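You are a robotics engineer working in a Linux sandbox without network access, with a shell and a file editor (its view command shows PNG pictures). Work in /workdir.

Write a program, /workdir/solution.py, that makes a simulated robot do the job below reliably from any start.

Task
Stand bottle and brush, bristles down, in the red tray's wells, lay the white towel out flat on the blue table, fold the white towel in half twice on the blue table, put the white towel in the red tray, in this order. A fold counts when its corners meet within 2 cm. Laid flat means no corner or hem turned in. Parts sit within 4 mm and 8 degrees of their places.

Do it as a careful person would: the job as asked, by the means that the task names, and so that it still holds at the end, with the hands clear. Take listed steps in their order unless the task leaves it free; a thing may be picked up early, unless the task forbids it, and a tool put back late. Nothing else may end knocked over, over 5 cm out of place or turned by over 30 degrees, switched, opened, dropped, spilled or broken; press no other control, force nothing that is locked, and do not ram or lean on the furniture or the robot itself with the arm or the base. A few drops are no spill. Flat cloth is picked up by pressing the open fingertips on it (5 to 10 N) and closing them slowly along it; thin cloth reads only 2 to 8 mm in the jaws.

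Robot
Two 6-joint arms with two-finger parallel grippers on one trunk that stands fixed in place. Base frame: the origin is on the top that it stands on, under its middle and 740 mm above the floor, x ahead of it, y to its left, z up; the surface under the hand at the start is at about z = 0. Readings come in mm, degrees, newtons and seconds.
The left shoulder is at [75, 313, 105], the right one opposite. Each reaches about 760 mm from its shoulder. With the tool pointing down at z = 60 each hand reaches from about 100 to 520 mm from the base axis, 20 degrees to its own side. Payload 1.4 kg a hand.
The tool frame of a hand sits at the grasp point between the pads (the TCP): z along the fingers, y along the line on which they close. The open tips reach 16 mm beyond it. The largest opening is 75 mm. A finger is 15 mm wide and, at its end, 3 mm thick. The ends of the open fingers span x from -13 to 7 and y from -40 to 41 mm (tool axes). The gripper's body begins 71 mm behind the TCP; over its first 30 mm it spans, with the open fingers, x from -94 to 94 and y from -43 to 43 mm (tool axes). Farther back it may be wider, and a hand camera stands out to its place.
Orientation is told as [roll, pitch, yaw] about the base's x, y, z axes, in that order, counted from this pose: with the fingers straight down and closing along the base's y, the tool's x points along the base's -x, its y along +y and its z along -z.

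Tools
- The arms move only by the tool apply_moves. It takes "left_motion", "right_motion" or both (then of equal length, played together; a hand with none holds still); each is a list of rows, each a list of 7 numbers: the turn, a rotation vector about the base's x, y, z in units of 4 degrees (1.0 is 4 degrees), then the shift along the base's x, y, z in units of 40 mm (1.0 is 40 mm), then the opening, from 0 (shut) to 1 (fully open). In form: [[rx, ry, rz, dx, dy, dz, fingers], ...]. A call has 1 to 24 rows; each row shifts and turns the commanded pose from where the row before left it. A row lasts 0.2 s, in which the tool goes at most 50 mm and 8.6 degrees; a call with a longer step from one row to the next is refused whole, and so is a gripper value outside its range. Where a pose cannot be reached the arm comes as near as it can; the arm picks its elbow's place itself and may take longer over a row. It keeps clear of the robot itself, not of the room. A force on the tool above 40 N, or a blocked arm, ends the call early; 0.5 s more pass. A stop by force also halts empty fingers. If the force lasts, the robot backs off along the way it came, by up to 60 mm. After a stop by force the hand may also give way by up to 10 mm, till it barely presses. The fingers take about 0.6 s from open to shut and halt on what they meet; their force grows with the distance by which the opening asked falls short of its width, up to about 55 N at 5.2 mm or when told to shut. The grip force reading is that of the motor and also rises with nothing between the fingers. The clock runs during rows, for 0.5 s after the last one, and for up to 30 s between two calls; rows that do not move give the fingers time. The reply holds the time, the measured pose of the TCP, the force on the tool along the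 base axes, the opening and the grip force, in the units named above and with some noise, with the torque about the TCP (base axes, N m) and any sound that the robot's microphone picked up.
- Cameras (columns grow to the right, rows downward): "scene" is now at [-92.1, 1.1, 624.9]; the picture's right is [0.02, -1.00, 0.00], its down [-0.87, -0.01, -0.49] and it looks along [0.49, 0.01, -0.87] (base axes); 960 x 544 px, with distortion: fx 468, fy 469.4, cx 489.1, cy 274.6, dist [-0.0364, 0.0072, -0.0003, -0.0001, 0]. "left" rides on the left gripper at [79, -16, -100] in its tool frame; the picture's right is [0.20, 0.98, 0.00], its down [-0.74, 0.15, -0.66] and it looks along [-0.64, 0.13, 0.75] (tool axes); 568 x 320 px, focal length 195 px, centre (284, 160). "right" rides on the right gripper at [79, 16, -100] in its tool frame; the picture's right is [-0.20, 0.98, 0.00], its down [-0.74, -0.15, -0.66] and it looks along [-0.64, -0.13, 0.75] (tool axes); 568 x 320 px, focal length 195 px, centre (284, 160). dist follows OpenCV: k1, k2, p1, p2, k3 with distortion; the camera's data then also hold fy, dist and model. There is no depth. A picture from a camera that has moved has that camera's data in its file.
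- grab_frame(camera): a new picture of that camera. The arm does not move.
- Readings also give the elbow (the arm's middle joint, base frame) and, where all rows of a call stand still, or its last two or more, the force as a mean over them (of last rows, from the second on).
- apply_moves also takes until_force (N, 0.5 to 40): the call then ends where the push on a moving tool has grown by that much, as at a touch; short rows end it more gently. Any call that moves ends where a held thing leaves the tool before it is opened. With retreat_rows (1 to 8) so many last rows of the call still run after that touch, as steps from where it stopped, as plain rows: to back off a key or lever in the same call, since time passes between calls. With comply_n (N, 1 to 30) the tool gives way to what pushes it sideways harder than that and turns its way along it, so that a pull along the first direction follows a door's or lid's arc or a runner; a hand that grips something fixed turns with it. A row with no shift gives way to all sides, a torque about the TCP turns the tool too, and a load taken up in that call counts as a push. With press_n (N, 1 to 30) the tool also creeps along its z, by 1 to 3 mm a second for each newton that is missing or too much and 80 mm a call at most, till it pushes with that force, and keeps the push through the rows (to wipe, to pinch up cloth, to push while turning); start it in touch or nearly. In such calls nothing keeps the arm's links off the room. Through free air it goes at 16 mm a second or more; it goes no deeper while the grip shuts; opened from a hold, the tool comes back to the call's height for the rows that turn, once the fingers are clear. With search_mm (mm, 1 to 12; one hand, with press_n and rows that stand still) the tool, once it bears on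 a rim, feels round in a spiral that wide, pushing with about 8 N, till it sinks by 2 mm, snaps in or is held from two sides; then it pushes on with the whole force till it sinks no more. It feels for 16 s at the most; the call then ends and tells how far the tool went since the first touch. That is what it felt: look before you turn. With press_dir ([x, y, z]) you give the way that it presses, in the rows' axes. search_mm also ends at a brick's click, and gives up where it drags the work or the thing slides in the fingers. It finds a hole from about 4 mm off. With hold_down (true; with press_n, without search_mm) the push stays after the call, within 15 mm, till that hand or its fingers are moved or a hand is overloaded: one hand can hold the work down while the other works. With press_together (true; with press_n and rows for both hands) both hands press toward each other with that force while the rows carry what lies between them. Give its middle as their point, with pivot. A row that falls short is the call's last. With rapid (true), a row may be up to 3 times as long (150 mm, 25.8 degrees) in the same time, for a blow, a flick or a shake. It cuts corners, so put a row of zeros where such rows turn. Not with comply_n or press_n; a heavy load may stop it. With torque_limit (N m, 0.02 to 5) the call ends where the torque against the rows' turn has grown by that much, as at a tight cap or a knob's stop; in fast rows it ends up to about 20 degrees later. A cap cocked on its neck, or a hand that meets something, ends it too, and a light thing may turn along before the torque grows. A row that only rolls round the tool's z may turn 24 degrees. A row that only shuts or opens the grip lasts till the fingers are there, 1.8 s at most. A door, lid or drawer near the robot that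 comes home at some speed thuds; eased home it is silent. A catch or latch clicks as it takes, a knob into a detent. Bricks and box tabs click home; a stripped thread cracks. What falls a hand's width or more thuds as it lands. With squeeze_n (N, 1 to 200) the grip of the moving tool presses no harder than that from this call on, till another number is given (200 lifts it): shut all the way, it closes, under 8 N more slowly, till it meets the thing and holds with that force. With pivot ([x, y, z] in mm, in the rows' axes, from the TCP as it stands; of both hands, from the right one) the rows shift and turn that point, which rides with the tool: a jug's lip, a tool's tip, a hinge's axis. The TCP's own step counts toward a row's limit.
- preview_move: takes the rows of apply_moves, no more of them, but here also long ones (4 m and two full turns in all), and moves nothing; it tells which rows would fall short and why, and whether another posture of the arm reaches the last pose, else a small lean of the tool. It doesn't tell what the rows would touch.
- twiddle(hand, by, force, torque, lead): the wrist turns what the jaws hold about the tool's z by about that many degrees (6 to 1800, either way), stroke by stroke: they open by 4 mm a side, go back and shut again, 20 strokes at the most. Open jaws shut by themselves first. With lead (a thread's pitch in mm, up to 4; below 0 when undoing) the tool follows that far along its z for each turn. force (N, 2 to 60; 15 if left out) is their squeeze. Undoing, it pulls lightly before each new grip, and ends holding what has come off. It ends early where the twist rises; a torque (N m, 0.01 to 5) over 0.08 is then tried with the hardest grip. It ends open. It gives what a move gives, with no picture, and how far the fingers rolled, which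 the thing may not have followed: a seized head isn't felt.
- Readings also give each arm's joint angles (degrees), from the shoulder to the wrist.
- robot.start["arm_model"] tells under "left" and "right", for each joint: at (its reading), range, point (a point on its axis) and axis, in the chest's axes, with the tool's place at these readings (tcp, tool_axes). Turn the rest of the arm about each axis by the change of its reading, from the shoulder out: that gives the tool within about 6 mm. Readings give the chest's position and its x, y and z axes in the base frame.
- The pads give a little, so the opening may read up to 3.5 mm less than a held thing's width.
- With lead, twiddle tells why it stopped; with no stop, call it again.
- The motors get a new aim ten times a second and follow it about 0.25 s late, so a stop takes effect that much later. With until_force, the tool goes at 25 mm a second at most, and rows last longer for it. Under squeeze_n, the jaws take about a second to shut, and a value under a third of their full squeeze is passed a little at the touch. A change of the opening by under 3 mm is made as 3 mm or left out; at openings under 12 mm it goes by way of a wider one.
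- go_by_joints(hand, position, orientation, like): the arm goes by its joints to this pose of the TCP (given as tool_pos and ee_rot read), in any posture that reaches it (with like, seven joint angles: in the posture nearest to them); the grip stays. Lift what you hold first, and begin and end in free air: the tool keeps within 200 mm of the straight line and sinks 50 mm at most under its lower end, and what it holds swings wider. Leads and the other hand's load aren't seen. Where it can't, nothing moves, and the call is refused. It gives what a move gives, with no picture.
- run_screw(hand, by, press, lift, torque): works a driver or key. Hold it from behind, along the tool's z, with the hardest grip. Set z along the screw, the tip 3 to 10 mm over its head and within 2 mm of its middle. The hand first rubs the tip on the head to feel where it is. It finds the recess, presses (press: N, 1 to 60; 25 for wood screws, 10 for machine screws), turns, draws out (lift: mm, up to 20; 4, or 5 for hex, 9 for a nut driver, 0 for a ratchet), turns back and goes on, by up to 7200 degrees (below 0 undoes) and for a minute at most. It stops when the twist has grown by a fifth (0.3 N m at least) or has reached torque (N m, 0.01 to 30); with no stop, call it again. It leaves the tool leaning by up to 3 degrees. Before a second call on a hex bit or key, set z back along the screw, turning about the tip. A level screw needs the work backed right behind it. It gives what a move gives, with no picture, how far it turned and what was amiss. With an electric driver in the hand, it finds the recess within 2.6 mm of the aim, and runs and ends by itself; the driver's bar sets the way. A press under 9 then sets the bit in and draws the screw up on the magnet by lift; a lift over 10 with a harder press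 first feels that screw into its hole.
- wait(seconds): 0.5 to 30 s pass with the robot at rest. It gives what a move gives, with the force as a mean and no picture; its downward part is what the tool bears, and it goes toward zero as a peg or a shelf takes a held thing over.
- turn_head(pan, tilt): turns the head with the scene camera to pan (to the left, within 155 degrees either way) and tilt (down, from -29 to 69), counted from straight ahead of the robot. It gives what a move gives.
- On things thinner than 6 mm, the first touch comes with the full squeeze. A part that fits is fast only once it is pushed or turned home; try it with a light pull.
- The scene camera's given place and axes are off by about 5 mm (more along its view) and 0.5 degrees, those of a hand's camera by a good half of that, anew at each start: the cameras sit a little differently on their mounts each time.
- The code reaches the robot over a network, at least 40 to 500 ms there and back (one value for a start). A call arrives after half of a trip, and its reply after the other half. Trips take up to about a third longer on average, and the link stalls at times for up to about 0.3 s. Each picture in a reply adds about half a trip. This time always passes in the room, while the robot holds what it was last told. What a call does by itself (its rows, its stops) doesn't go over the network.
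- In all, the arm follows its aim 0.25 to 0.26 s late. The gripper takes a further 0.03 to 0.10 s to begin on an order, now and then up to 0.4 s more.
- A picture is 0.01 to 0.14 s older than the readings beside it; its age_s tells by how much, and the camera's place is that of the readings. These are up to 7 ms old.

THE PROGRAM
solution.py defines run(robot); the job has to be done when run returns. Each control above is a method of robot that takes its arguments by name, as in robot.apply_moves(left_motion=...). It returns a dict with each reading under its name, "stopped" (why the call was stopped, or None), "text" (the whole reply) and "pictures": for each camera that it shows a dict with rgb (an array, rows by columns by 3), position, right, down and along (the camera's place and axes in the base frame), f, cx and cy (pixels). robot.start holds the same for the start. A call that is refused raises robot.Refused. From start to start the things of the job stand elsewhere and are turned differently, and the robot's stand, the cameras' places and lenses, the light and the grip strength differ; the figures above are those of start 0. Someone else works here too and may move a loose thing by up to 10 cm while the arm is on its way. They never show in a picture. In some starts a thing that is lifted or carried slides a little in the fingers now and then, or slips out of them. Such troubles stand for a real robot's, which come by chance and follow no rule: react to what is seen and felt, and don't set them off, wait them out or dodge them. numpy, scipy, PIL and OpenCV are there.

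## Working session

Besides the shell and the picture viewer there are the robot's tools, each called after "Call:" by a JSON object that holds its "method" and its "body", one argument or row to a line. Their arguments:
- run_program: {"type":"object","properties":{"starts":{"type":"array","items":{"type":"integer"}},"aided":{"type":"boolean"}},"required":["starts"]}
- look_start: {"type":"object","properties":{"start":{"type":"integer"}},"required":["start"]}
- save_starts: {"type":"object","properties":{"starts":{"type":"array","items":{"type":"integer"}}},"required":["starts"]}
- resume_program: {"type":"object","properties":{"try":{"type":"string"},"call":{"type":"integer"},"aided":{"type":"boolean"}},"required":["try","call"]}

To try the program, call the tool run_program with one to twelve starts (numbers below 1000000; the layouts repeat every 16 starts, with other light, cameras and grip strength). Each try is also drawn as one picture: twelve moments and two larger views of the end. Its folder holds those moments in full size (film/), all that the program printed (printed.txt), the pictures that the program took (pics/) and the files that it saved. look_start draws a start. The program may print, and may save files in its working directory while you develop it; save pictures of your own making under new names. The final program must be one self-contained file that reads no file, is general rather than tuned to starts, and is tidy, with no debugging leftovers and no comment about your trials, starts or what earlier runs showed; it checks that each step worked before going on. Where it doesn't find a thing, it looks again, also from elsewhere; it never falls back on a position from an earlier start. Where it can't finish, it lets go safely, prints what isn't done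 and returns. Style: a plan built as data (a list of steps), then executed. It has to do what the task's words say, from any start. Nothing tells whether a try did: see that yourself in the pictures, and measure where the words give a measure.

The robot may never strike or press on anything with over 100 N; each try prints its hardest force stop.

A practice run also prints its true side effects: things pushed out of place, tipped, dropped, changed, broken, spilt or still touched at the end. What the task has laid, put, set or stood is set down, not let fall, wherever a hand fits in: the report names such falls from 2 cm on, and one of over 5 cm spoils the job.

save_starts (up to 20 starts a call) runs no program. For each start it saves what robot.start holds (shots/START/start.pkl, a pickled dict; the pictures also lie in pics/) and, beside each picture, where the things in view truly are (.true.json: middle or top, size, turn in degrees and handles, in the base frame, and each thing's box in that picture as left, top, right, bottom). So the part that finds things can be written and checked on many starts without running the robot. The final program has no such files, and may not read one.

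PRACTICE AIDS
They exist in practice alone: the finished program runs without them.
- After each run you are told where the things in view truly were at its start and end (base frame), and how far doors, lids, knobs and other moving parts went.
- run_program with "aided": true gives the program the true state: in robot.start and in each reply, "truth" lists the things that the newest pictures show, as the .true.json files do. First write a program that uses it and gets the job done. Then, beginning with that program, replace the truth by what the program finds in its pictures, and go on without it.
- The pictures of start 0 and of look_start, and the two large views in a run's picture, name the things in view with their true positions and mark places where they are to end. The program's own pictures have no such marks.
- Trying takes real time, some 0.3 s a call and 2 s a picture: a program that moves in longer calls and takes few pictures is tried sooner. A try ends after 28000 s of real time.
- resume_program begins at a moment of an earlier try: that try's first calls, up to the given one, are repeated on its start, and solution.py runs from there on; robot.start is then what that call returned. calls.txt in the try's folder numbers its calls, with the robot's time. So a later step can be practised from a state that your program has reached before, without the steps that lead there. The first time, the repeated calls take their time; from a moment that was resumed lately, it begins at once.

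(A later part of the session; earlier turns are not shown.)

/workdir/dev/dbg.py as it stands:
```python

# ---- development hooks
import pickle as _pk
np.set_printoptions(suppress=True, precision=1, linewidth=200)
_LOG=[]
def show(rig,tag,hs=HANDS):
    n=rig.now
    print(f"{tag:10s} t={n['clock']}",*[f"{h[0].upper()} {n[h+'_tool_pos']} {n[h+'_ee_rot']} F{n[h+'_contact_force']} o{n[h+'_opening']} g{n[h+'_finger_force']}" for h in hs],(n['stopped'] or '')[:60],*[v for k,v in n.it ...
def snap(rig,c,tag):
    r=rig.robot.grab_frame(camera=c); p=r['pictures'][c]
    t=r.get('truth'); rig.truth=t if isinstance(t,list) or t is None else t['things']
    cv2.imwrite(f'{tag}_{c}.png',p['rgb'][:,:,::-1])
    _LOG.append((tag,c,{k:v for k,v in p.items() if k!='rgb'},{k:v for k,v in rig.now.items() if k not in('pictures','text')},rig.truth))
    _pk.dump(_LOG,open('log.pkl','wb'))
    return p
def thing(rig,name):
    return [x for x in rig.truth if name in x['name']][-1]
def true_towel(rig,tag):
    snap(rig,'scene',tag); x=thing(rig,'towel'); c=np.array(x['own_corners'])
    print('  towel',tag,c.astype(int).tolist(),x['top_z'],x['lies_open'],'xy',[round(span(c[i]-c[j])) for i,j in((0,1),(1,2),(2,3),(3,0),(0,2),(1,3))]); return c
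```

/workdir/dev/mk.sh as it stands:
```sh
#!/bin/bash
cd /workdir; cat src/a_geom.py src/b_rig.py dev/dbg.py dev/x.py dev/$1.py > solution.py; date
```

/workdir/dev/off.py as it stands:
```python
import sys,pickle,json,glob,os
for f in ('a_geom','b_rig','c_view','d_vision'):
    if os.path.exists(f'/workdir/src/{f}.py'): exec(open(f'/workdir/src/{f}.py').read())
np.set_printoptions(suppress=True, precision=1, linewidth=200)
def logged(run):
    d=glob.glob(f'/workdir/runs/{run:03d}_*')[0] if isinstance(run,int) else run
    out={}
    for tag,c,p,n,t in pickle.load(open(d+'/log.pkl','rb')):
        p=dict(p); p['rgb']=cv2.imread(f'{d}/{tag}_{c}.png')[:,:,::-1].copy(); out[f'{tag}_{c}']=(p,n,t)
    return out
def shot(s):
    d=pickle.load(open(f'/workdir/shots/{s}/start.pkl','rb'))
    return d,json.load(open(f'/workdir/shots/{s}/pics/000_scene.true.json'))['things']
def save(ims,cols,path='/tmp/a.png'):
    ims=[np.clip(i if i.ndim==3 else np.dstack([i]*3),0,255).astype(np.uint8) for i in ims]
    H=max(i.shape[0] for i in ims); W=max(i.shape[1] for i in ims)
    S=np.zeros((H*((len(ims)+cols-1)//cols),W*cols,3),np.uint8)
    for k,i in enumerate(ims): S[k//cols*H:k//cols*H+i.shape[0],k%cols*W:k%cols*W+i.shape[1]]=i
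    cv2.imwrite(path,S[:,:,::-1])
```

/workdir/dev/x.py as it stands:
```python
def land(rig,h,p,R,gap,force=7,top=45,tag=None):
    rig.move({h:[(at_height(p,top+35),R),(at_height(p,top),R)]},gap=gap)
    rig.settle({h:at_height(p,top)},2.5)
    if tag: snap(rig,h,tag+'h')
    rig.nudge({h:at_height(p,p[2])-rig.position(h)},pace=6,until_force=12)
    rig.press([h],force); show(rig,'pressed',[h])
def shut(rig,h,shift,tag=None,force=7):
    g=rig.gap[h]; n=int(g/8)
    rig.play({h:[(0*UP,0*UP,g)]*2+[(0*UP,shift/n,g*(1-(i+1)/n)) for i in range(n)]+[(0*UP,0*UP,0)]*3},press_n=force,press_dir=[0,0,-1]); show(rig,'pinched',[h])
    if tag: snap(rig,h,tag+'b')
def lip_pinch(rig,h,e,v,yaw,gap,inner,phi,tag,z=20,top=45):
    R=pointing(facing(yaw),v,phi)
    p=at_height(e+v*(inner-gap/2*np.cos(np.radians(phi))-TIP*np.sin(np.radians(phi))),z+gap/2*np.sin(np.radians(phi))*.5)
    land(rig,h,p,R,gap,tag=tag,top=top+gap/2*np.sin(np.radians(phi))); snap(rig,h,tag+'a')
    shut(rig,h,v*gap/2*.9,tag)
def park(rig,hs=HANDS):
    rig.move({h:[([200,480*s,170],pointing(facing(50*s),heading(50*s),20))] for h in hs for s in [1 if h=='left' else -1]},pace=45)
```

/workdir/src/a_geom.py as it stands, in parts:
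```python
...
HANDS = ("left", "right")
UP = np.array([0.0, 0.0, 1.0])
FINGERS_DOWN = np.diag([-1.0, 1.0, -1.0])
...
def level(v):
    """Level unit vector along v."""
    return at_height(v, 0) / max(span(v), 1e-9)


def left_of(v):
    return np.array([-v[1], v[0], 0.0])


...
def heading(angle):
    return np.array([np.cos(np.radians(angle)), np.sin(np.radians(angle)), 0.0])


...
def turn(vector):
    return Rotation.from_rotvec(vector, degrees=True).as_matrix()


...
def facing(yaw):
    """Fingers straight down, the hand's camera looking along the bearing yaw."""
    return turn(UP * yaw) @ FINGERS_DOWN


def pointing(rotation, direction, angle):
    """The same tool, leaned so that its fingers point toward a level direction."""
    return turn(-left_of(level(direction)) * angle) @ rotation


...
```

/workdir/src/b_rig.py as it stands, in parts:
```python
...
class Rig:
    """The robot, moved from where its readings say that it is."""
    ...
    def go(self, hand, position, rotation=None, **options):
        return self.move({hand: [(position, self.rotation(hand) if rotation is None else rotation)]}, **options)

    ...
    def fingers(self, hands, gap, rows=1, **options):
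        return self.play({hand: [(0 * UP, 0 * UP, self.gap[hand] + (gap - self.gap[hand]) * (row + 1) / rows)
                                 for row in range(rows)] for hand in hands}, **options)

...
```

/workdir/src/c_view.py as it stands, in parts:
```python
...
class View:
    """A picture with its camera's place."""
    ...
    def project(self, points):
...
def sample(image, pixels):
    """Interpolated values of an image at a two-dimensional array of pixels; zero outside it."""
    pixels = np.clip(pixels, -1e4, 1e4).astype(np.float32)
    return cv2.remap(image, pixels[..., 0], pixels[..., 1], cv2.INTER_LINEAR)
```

View /tmp/a.png

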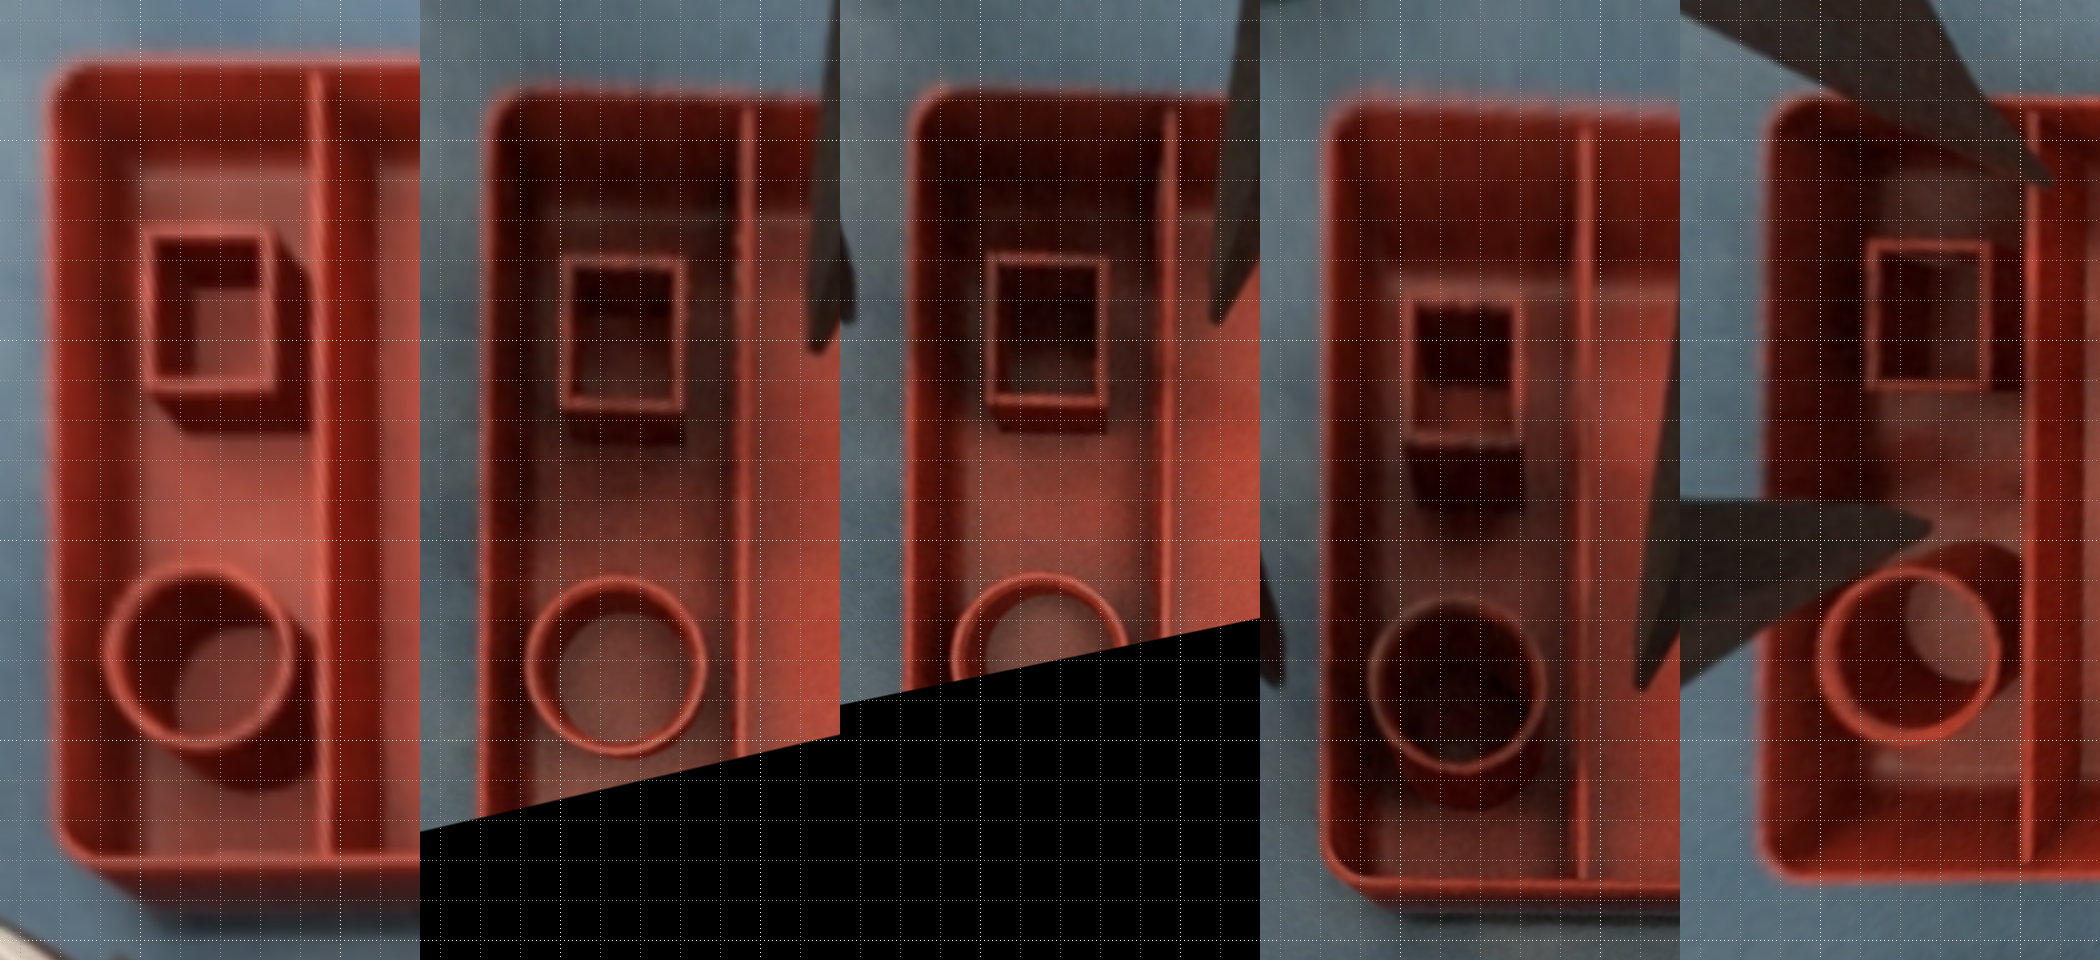

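```bash
cd /workdir; cat > /tmp/t.py <<'E'
exec(open('/workdir/dev/off.py').read())
L=logged(19)
def rounded(cx,cy,hx,hy,r,z,n):
    pts=[];tan=[]
    for k,(a,b) in enumerate([(hx,hy),(hy,hx)]*2):
        o=heading(90*k); t=left_of(o)
        for s in np.linspace(-1,1,n[k%2]+2)[1:-1]: pts.append(o*a+t*s*(b-r)); tan.append(t)
        if r>5:
            for q in (30,60): pts.append(o*(a-r)+t*(b-r)+heading(90*k+q)*r); tan.append(left_of(heading(90*k+q)))
    return np.array(pts)+[cx,cy,z],np.array(tan)
def model(m):
    th,r,yd,zd,x1,y1,r1,z1,x2,y2,hx,hy,z2=m
    P=[rounded(0,0,100-th,165-th,r,35,(50,30)),rounded(x2,y2,hx,hy,0,z2,(7,9))]
    a=np.arange(0,360,10); P.append((np.array([heading(q)*r1+[x1,y1,z1] for q in a]),np.array([heading(q+90) for q in a])))
    P.append((np.array([[x,yd,zd] for x in np.linspace(-90,90,30)]),np.tile([1.,0,0],(30,1))))
    return np.vstack([p for p,_ in P])+[265,200,0],np.vstack([t for _,t in P])
def marks(v,P,T,reach):
    a=v.project(P); t=v.project(P+T)-a; t/=np.linalg.norm(t,axis=1)[:,None]; n=t[:,::-1]*[-1,1]
    k=np.linalg.norm(v.project(P+np.cross(T,UP))-a,axis=1); w=np.maximum(2.0,k*2.4)[:,None,None]
    s=np.linspace(-1,1,41)[None,:,None]*np.maximum(reach*k,1.5)[:,None,None]
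    q=a[:,None]+n[:,None]*s
    f=lambda d:np.mean([sample(v.rgb,q+n[:,None]*w*d+t[:,None]*u) for u in(-1,0,1)],0)
    c=f(0); side=np.maximum(f(1)[...,0],f(-1)[...,0]); mean=(f(1)+f(-1))[...,0]/2
    resp=(c[...,0]-mean)/(c[...,0]+10)*(c[...,0]>1.4*c[...,1])*(c[...,0]>side*1.03)*(np.minimum(f(1).sum(-1),f(-1).sum(-1))>0)
    i=resp.argmax(1); ok=(resp.max(1)>.12)&(i>0)&(i<40)
    return ok,q[np.arange(len(P)),i],n
keys=['00_scene','01_left','02_left','03_left','04_left','05_left','06_left','20_scene']
V=[View(L[k][0]) for k in keys]
piv=[np.array(L[k][1]['left_tool_pos']) if 'left' in k else V[i].origin for i,k in enumerate(keys)]
m=np.array([1.5,12,98,33,-45,130,22.5,30,45,130,20,16,22.])
X=np.zeros((len(V),6)); X[0,3:]=[4,7,0]; X[1:4,3]=-4
mv=lambda P,x,c:(P-c)@turn(x[:3]).T+c+x[3:]
for reach in (10,8,5,3,2,2,2):
    P,T=model(m); M=[marks(v,mv(P,x,c),T,reach) for v,x,c in zip(V,X,piv)]
    def res(z):
        P,_=model(z[:13]); out=[(z[:13]-m)*(.01 if reach<6 else 1)]
        for v,x,c,(ok,q,n) in zip(V,z[13:].reshape(-1,6),piv,M):
            out+= [((v.project(mv(P,x,c))-q)*n).sum(1)[ok],x*.03]
        return np.concatenate(out)
    r=least_squares(res,np.r_[m,X.ravel()],loss='cauchy',f_scale=.5); m=r.x[:13]; X=r.x[13:].reshape(-1,6)
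    print(reach,m,[int(a[0].sum()) for a in M],np.median(abs(r.fun)).round(2))
print(X)
ims=[]
for v,x,c in list(zip(V,X,piv))[1:7]:
    im=cv2.resize(v.rgb,None,fx=1.5,fy=1.5)
    for q in v.project(mv(model(m)[0],x,c)): cv2.circle(im,tuple(((q+.5)*1.5).astype(int).tolist()),1,(0,255,0),-1)
    ims.append(im[::-1,::-1])
save(ims,2)
E
python /tmp/t.py
```

```text
10 [  1.4  12.2  98.6  33.1 -44.9 131.2  21.6  29.6  44.9 131.   19.1  15.2  24.1] [240, 165, 122, 188, 138, 154, 78, 230] 0.13
8 [  1.5  11.9  98.6  32.9 -44.9 131.1  21.9  29.7  44.9 130.9  19.2  15.1  24. ] [242, 170, 130, 193, 138, 157, 96, 238] 0.08
5 [  1.9  11.6  98.5  32.6 -44.7 130.9  21.8  29.7  44.9 130.7  19.1  15.1  23.8] [241, 170, 132, 194, 139, 158, 96, 239] 0.06
3 [  1.8  11.6  98.6  32.6 -44.7 130.9  21.9  29.6  44.9 130.8  19.1  15.1  23.8] [242, 168, 132, 194, 139, 158, 96, 239] 0.1
2 [  1.8  11.7  98.5  32.6 -44.7 130.9  21.9  29.6  44.9 130.7  19.1  15.1  23.8] [242, 169, 132, 194, 140, 158, 96, 240] 0.09
2 [  1.8  11.6  98.6  32.6 -44.7 131.   21.9  29.6  44.9 130.8  19.1  15.1  23.8] [242, 169, 132, 194, 139, 158, 96, 240] 0.09
2 [  1.8  11.6  98.6  32.6 -44.7 130.9  21.9  29.6  44.9 130.8  19.1  15.1  23.7] [242, 168, 132, 194, 140, 158, 96, 240] 0.09
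[[ 0.5 -0.4  0.5 -0.8 -3.1  1. ]
 [ 1.5 -0.1 -0.5 -0.6  3.6 -0.3]
 [ 1.5 -0.2 -0.6 -0.4  3.2 -0.7]
 [ 1.5  0.3 -0.2 -2.5  4.6  0.1]
 [ 1.3  0.1 -0.2 -2.7  2.3 -1.3]
 [ 1.3 -0.2 -0.6 -2.5  0.2 -1.5]
 [ 1.6 -1.   0.3 -1.4  4.3  1. ]
 [ 0.5 -0.5  0.5 -2.4 -3.1 -0.2]]
```

```bash
cd /workdir; cat > /tmp/t.py <<'E'
exec(open('/workdir/dev/off.py').read())
L=logged(19)
ims=[]
for k,c,yaw in [('11c_left',[511,201,0],None),('11c_left',[511,201,0],-144),('11c_left',[511,201,0],-54),('10c_left',[471,396,0],None),('10b_left',[471,396,0],None)]:
    v=View(L[k][0]); piv=np.array(L[k][1]['left_tool_pos']); c=np.array(c,float)
    d=level(c-v.origin); s=left_of(d)
    if yaw is not None:
        s=left_of(heading(yaw)); n=heading(yaw)*np.sign(-heading(yaw)@d); c=c+n*(13 if yaw==-144 else 17)
    Z,S=np.meshgrid(np.arange(135,-15,-1/6),np.arange(30,-30,-1/6),indexing='ij')
    P=c+S[...,None]*s+Z[...,None]*UP
    P=(P-piv)@turn([1.5,-.5,-.3]).T+piv+[-1,3.5,0]
    im=255*(sample(v.rgb,v.project(P))/255)**.6
    for z in range(-10,131,10): im[int((135-z)*6),::4]=255 if z%50==0 else 100
    for y in range(-20,21,10): im[::4,int((30-y)*6)]=255 if y==0 else 100
    ims.append(im)
save(ims,5)
E
python /tmp/t.py
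```

```text
(no output)
```

View /tmp/a.png

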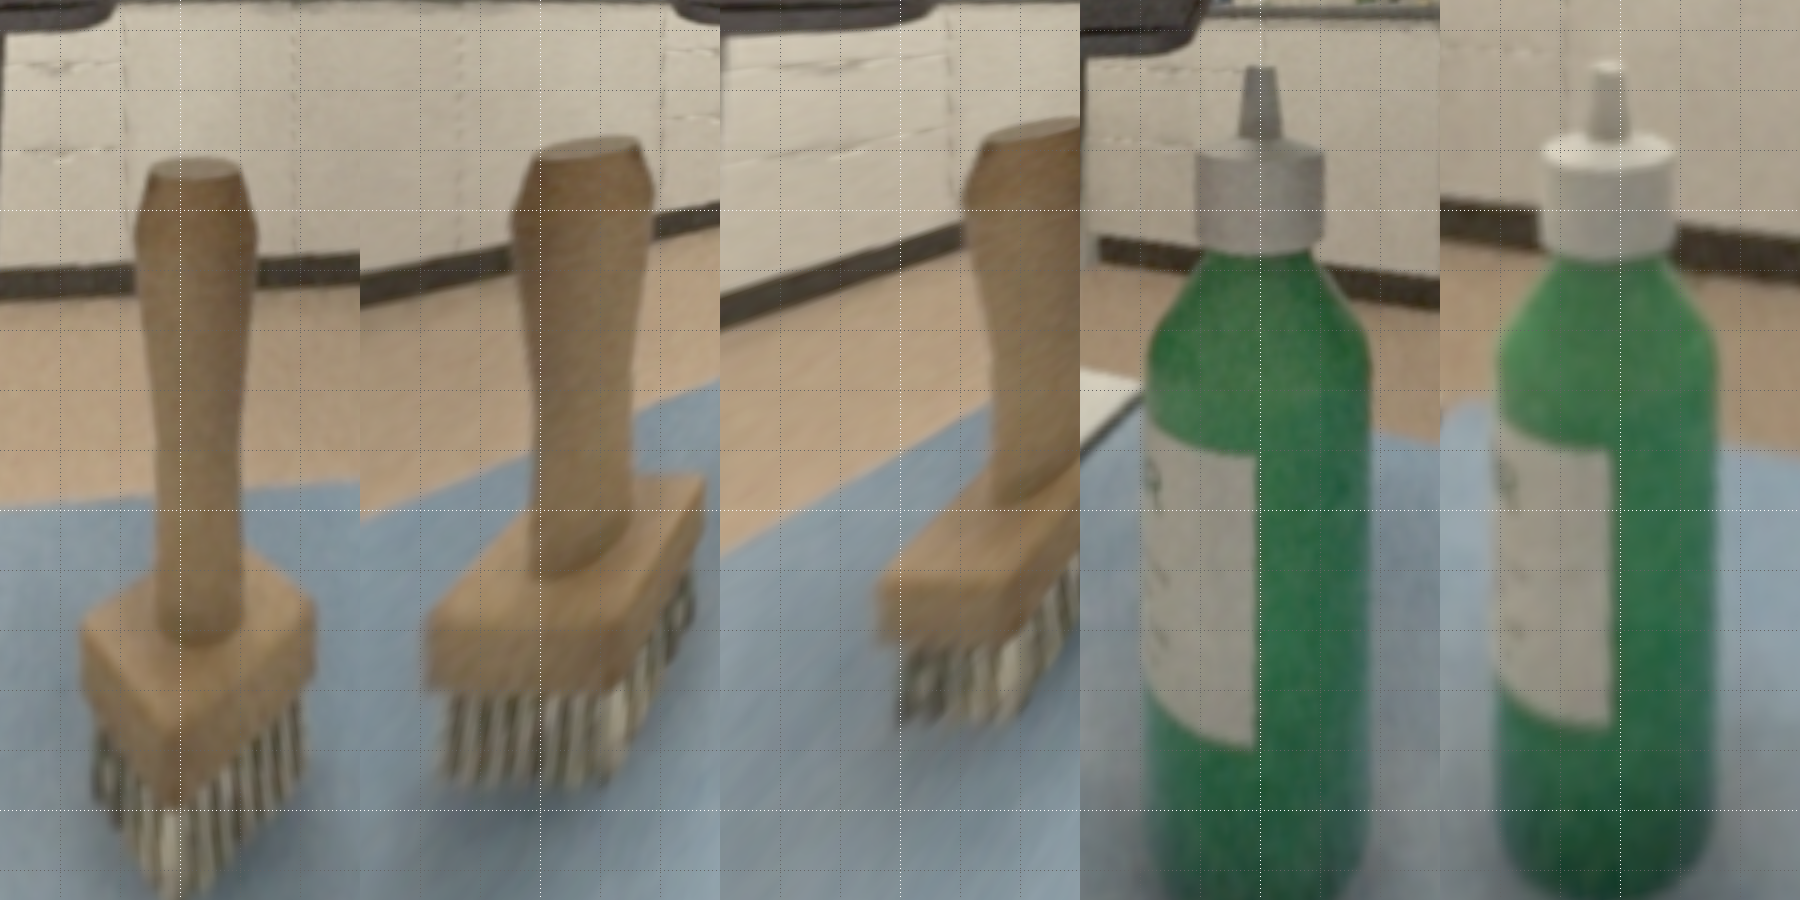

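```bash
cd /workdir; cat > dev/e14.py <<'E'
def run(robot):
    rig=Rig(robot); h='left'
    rig.now=robot.turn_head(pan=10,tilt=40); park(rig)
    R=pointing(facing(0),heading(0),70)
    for i,(roll,g) in enumerate([(0,75),(0,0),(90,75),(-90,75)]):
        d=-20
        Rr=turn(UP*d)@R@turn(UP*roll)
        rig.go(h,[560,100,300],Rr,gap=g); rig.fingers([h],g); snap(rig,'scene',f'0{i}'); show(rig,str(i),[h]); snap(rig,h,f'0{i}')
E
dev/mk.sh e14
```

```text
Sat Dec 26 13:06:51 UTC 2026
```

Call:
{"method": "run_program", "body": {
  "starts": [0],
  "aided": true
}}

```text
start 0: the program crashed; ended at 19 s after 14 calls; force stops 0; side effects: none; picture: runs/020_start0/film.png
truly, at the start (base frame, mm): green spotter bottle middle [471.0, 396.0, 62.0], turned 180.0 degrees; tamping brush middle [511.0, 201.0, 53.0], turned -144.0 degrees; white towel middle [343.0, -215.0, 9.0], its own corners [[350.0, -307.0, 9.0], [555.0, -96.0, 18.0], [234.0, -71.0, 3.0], [179.0, -355.0, 3.0]], 67% lying open; blue table top [265.0, 10.0, 0.0], turned -90.0 degrees; red tray top [265.0, 168.0, 4.0], turned 90.0 degrees; red tray middle [265.0, 200.0, 18.0], turned 90.0 degrees; red carpet disc middle [291.0, -570.0, 24.0], turned 90.0 degrees; blue carpet disc middle [237.0, -570.0, 24.0], turned 90.0 degrees; clear press plate middle [255.0, 830.0, 20.0], turned 90.0 degrees; disc stand middle [210.0, -570.0, 9.0], turned 90.0 degrees; clear press plate middle [165.0, 830.0, 20.0], turned 90.0 degrees; green carpet disc middle [183.0, -570.0, 24.0], turned 90.0 degrees; plate board middle [165.0, 830.0, 9.0], turned 90.0 degrees; collecting vial middle [300.0, -665.0, 28.0], turned 90.0 degrees; yellow carpet disc middle [129.0, -570.0, 24.0], turned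 90.0 degrees; collecting vial middle [248.0, -665.0, 28.0], turned 90.0 degrees
truly, at the end (base frame, mm): green spotter bottle middle [471.0, 396.0, 62.0], turned 180.0 degrees; tamping brush middle [511.0, 201.0, 53.0], turned -144.0 degrees; white towel middle [343.0, -215.0, 9.0], its own corners [[350.0, -307.0, 9.0], [555.0, -96.0, 18.0], [234.0, -71.0, 3.0], [179.0, -355.0, 3.0]], 67% lying open; blue table top [265.0, 10.0, 0.0], turned -90.0 degrees; red tray top [265.0, 168.0, 4.0], turned 90.0 degrees; green carpet disc middle [183.0, -570.0, 24.0], turned 90.0 degrees; blue carpet disc middle [237.0, -570.0, 24.0], turned 90.0 degrees; yellow carpet disc middle [129.0, -570.0, 24.0], turned 90.0 degrees; disc stand middle [210.0, -570.0, 9.0], turned 90.0 degrees; red carpet disc middle [291.0, -570.0, 24.0], turned 90.0 degrees; collecting vial middle [196.0, -665.0, 28.0], turned 90.0 degrees; collecting vial middle [248.0, -665.0, 28.0], turned 90.0 degrees; collecting vial middle [144.0, -665.0, 28.0], turned 90.0 degrees; collecting vial middle [300.0, -665.0, 28.0], turned 90.0 degrees; white extractor lid middle [65.0, -745.0, 21.0], turned 90.0 degrees; residue extractor middle [222.0, -860.0, 46.0], turned 90.0 degrees
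0          t=8.7 L [555.0, 106.2, 299.1] [-1.5, -69.6, -17.3] F[-2.2, 1.9, -2.5] o75.1 g0.1 
1          t=11.9 L [560.9, 98.8, 298.6] [-0.2, -70.0, -19.9] F[-3.5, 2.2, -2.6] o0.0 g42.6 
2          t=17.6 L [564.8, 96.7, 296.5] [68.5, -0.1, -110.6] F[3.7, -1.2, 1.3] o74.5 g0.0 
Traceback (most recent call last):
  File "solution.py", line 247, in run
    rig.go(h,[560,100,300],Rr,gap=g); rig.fingers([h],g); snap(rig,'scene',f'0{i}'); show(rig,str(i),[h]); snap(rig,h,f'0{i}')
    ~~~~~~^^^^^^^^^^^^^^^^^^^^^^^^^^
  File "solution.py", line 168, in go
    return self.move({hand: [(position, self.rotation(hand) if rotation is None else rotation)]}, **options)
           ~~~~~~~~~^^^^^^^^^^^^^^^^^^^^^^^^^^^^^^^^^^^^^^^^^^^^^^^^^^^^^^^^^^^^^^^^^^^^^^^^^^^^^^^^^^^^^^^^
  File "solution.py", line 159, in move
    r = within_reach(hand, p, r)
  File "solution.py", line 106, in within_reach
    raise Trouble(f"the {hand} hand cannot reach {np.round(position)}")
<run_path>.Trouble: the left hand cannot reach [564.  97. 297.]
```

```bash
cd /workdir; cat > /tmp/t.py <<'E'
exec(open('/workdir/dev/off.py').read())
L=logged(20)
ims=[]
for k,ax in [('00_scene',1),('01_scene',1),('02_scene',0),('03_scene',0)]:
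    v=View(L[k][0]); n=L[k][1]; p=np.array(n['left_tool_pos']); R=Rotation.from_euler('xyz',n['left_ee_rot'],degrees=True).as_matrix()@FINGERS_DOWN
    print((v.origin-p)@R)
    Z,S=np.meshgrid(np.arange(-260,30,1/2),np.arange(-120,120,1/2),indexing='ij')
    im=255*(sample(v.rgb,v.project(p+S[...,None]*R[:,ax]+Z[...,None]*R[:,2]))/255)**.55
    for z in range(-240,21,20): im[int((z+260)*2),::3]=[255,255,0] if z%100==0 else [0,255,255]
    for y in range(-100,101,20): im[::3,int((y+120)*2)]=[255,255,0] if y%100==0 else [0,255,255]
    ims.append(im)
save(ims,4)
E
python /tmp/t.py
```

```text
[-131.8 -291.  -653.1]
[-138.6 -296.9 -654. ]
[-301.5  122.6 -659.7]Traceback (most recent call last):
  File "/tmp/t.py", line 5, in <module>
    v=View(L[k][0]); n=L[k][1]; p=np.array(n['left_tool_pos']); R=Rotation.from_euler('xyz',n['left_ee_rot'],degrees=True).as_matrix()@FINGERS_DOWN
           ~^^^
KeyError: '03_scene'
```

View /tmp/a.png

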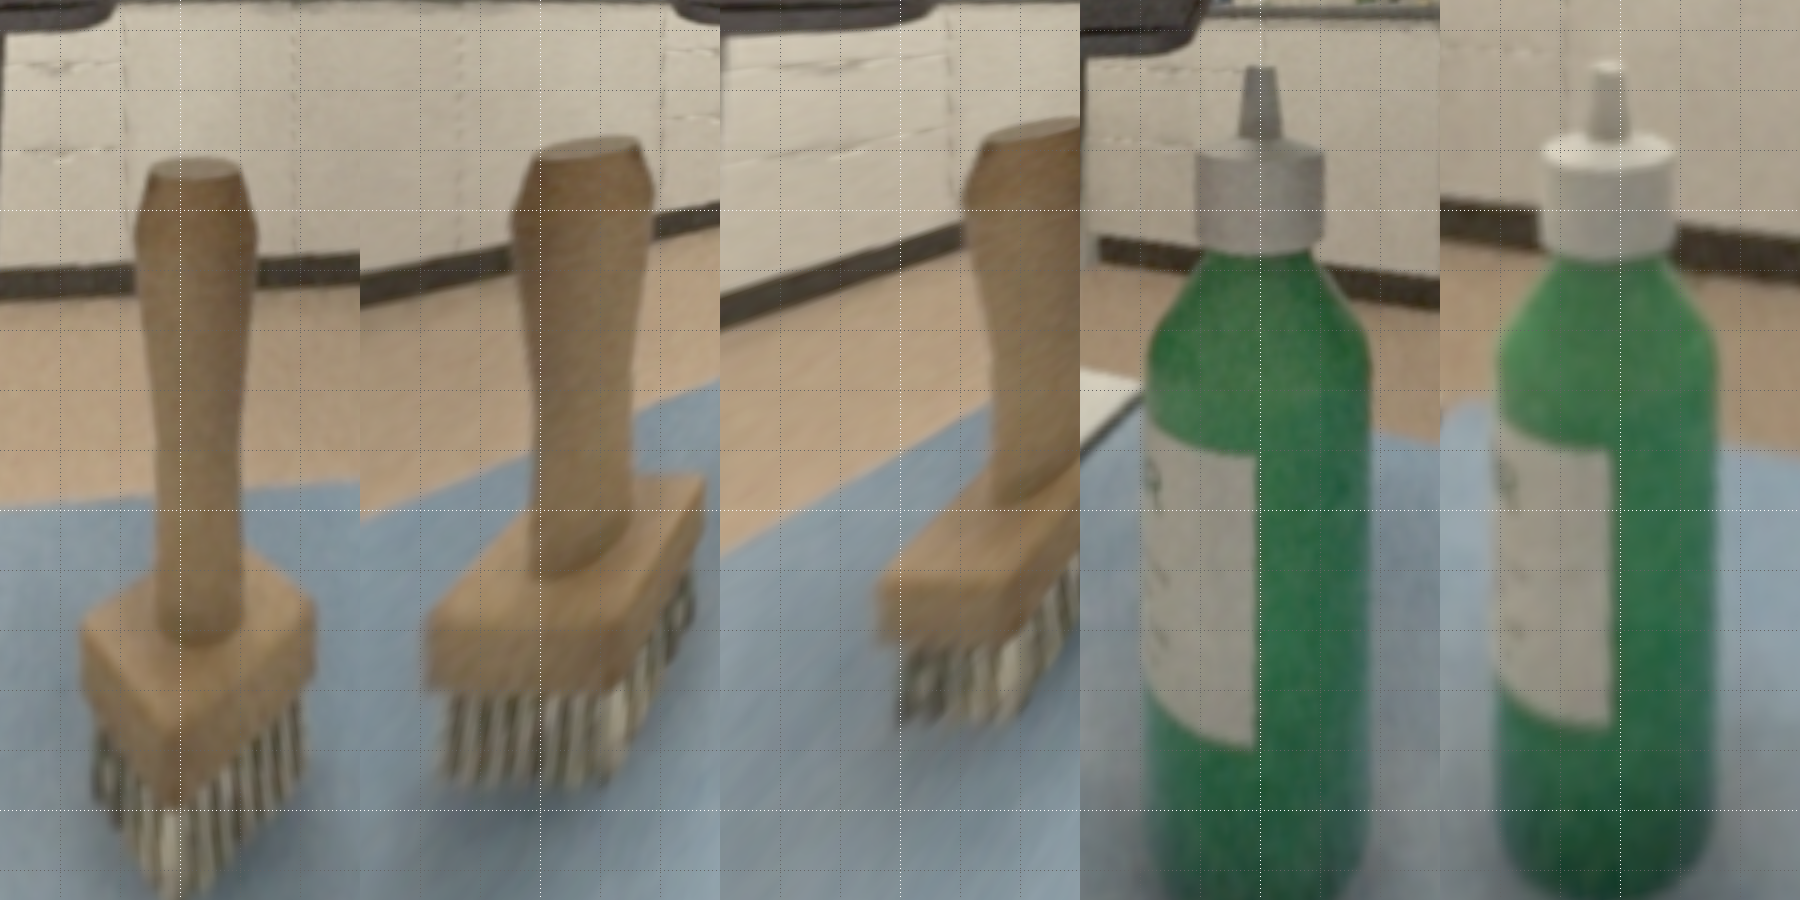

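```bash
cd /workdir; cat > /tmp/t.py <<'E'
exec(open('/workdir/dev/off.py').read())
C=[]
for r in (4,7,10,11,13,14,15,16,17,18,19):
    try: L=logged(r)
    except Exception as e: continue
    for k,(pic,n,t) in L.items():
        if 'scene' not in k: continue
        v=View(pic)
        for h in HANDS:
            p=np.array(n[h+'_tool_pos']); R=Rotation.from_euler('xyz',n[h+'_ee_rot'],degrees=True).as_matrix()@FINGERS_DOWN
            q=v.project(p-R[:,2]*150)
            if not(60<q[0]<900 and 60<q[1]<500): continue
            d=(v.origin-(p-R[:,2]*90))@R; d/=np.linalg.norm(d); C.append((d,v,p,R,r,k,h,n[h+'_opening']))
ims=[]
for ax,sel in [(1,lambda c:c[7]>40),(1,lambda c:c[7]<10),(0,lambda c:True),(0,lambda c:c[7]>40)]:
    d,v,p,R,r,k,h,o=max([c for c in C if sel(c)],key=lambda c:abs(c[0][1-ax])); print(d,r,k,h,o)
    Z,S=np.meshgrid(np.arange(-260,30,1/2),np.arange(-120,120,1/2),indexing='ij')
    im=255*(sample(v.rgb,v.project(p+S[...,None]*R[:,ax]+Z[...,None]*R[:,2]))/255)**.55
    for z in range(-240,21,20): im[int((z+260)*2),::3]=[255,255,0] if z%100==0 else [0,255,255]
    for y in range(-100,101,20): im[::3,int((y+120)*2)]=[255,255,0] if y%100==0 else [0,255,255]
    ims.append(im)
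save(ims,4)
E
python /tmp/t.py
```

```text
[ 0.7  0.4 -0.6] 4 00_scene right 75.1
[ 0.7  0.2 -0.6] 15 05_scene right 8.2
[ 0.5  0.9 -0.1] 14 08_scene right 22.8
[-0.1 -0.6 -0.8] 10 09x_scene left 74.8
```

View /tmp/a.png

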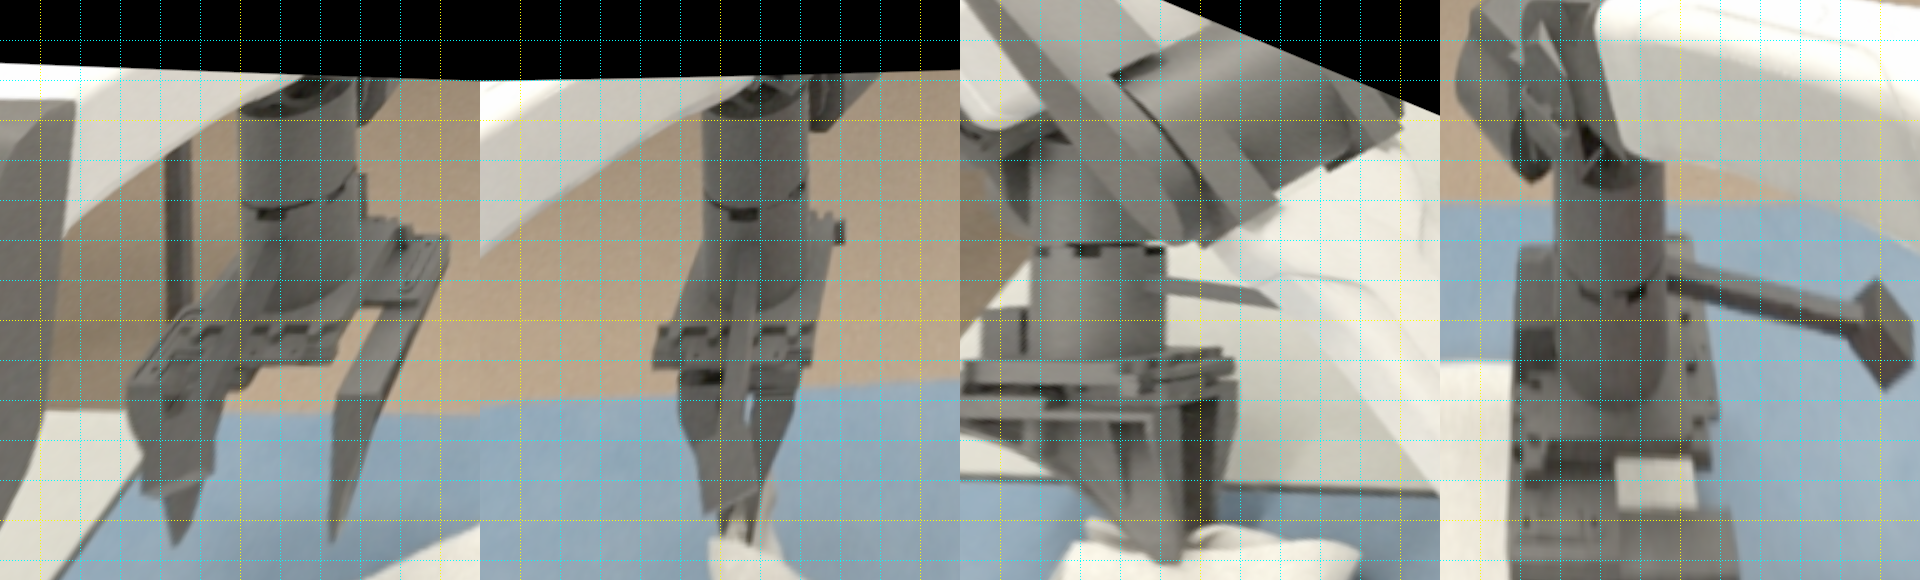

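```bash
cd /workdir; cat > /tmp/t.py <<'E'
exec(open('/workdir/dev/off.py').read())
np.set_printoptions(precision=2)
def uv(c): c=np.log(np.array(c)+4); return np.r_[c[0]-c[1],c[2]-c[1],np.exp(c[1])]
for s in range(16):
    d,T=shot(s); g=lambda n:[t for t in T if n in t['name']][-1]
    off=g('red tray')['centre'][1]-200; v=View(d['pictures']['scene'])
    def col(v,p,r=4):
        P=np.array(p)+np.array([[[a,b,0] for a in(-r,0,r)] for b in(-r,0,r)])
        return np.median(sample(v.rgb,v.project(P)).reshape(-1,3),0)
    b=uv(col(v,[130,0,0],25)); b0=b*[1,1,0]
    out=[b]+[uv(col(v,p,r))-b0 for p,r in [([480,60+off,0],20),([265,168+off,4],30),(np.array(g('towel')['centre'])+[0,0,5],20),([700,0,-100],20),(np.array(g('brush')['centre'])+[0,0,-10],1),(np.array(g('bottle')['centre'])+[0,0,20],1),([400,-520+off,0],10)]]
    print(s,*[f'{a[0]:5.2f},{a[1]:5.2f},{a[2]:3.0f} |' for a in out])
print('blue | blue2 | tray | towel | floor | wood | green | side')
ims=[]
for s in range(16):
    d,T=shot(s)
    for h in HANDS: ims.append(cv2.resize(d['pictures'][h]['rgb'][::-1,::-1],(240,135),interpolation=cv2.INTER_AREA))
save(ims,8)
E
python /tmp/t.py
```

```text
0 -0.17, 0.11,140 | -0.02, 0.02,139 |  0.94,-0.30,106 |  0.20,-0.22,240 |  0.05,-0.05,130 |  0.50,-0.68, 71 | -0.74,-0.74,134 |  0.18,-0.20,165 |
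1 -0.18, 0.18,132 | -0.04, 0.00,121 |  0.97,-0.33, 97 |  0.20,-0.23,228 |  0.25,-0.23,113 |  0.42,-0.46, 89 | -0.73,-0.76,110 |  0.20,-0.21,154 |
2 -0.17, 0.16,120 | -0.02, 0.01,120 |  0.99,-0.32, 83 |  0.21,-0.23,213 |  0.36,-0.38,118 |  0.38,-0.21, 36 |  0.06,-0.38,108 |  0.20,-0.22,138 |
3 -0.16, 0.13,144 | -0.10,-0.27,141 |  0.99,-0.31, 94 |  0.19,-0.19,239 |  0.35,-0.38,127 |  0.56,-0.53, 58 |  0.14,-0.31,131 |  0.20,-0.19,162 |
4 -0.22, 0.18,129 | -0.01, 0.01,129 |  0.94,-0.32,101 |  0.21,-0.24,227 |  0.32,-0.33,119 |  0.49,-0.60, 74 | -0.78,-0.75,125 |  0.22,-0.22,147 |
5 -0.08, 0.11,108 | -0.01,-0.00,108 |  0.94,-0.32, 82 |  0.19,-0.22,197 | -0.10,-0.39,124 |  0.45,-0.60, 73 | -0.78,-0.75,116 |  0.21,-0.24,117 |
6 -0.13, 0.13,112 | -0.02, 0.02,112 |  1.03,-0.32, 76 |  0.20,-0.22,199 |  0.35,-0.37, 96 |  0.43,-0.59, 55 |  0.30,-0.26,114 |  0.20,-0.21,120 |
7 -0.13, 0.09,128 | -0.06, 0.01,129 |  0.95,-0.31, 94 |  0.19,-0.22,220 |  0.32,-0.34,117 |  0.40,-0.55, 72 | -0.41,-0.65,107 |  0.18,-0.20,180 |
8 -0.11, 0.11,125 | -0.05, 0.02,123 |  0.96,-0.30, 88 |  0.19,-0.22,209 |  0.28,-0.28,112 |  0.38,-0.46, 74 | -0.83,-0.77,108 |  0.18,-0.19,182 |
9 -0.17, 0.13,130 | -0.01, 0.01,129 |  1.00,-0.33, 90 |  0.21,-0.23,227 |  0.37,-0.39,115 |  0.48,-0.57, 60 |  0.35,-0.27,116 |  0.20,-0.21,141 |
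10 -0.17, 0.13,166 | -0.03, 0.02,157 |  0.85,-0.27,123 |  0.13,-0.16,256 |  0.32,-0.35,137 |  0.44,-0.49, 85 | -0.04,-0.39,136 |  0.18,-0.18,179 |
11 -0.09, 0.06,133 | -0.05, 0.05,133 |  0.97,-0.27, 93 |  0.18,-0.18,230 |  0.31,-0.31,134 |  0.28,-0.15, 41 |  0.26,-0.21,130 |  0.21,-0.19, 56 |
12 -0.15, 0.14,130 | -0.00, 0.01,133 |  0.98,-0.31, 91 |  0.20,-0.21,225 |  0.37,-0.40,123 |  0.54,-0.56, 64 |  0.35,-0.26,110 |  0.20,-0.19,120 |
13 -0.19, 0.13,163 | -0.02, 0.01,159 |  0.96,-0.30,117 |  0.19,-0.13,258 |  0.33,-0.35,145 |  0.52,-0.53, 88 |  0.03,-0.32,156 |  0.20,-0.18,173 |
14 -0.21, 0.18,124 |  0.01,-0.01,131 |  0.97,-0.32,100 |  0.22,-0.23,227 |  0.16,-0.12,124 |  0.46,-0.56, 75 | -0.77,-0.77,106 |  0.21,-0.24,202 |
15 -0.15, 0.07,139 | -0.01, 0.01,134 |  0.99,-0.32, 92 |  0.17,-0.17,246 |  0.34,-0.37,134 |  0.44,-0.23, 41 | -0.51,-0.65,118 |  0.19,-0.21,214 |
blue | blue2 | tray | towel | floor | wood | green | side
```

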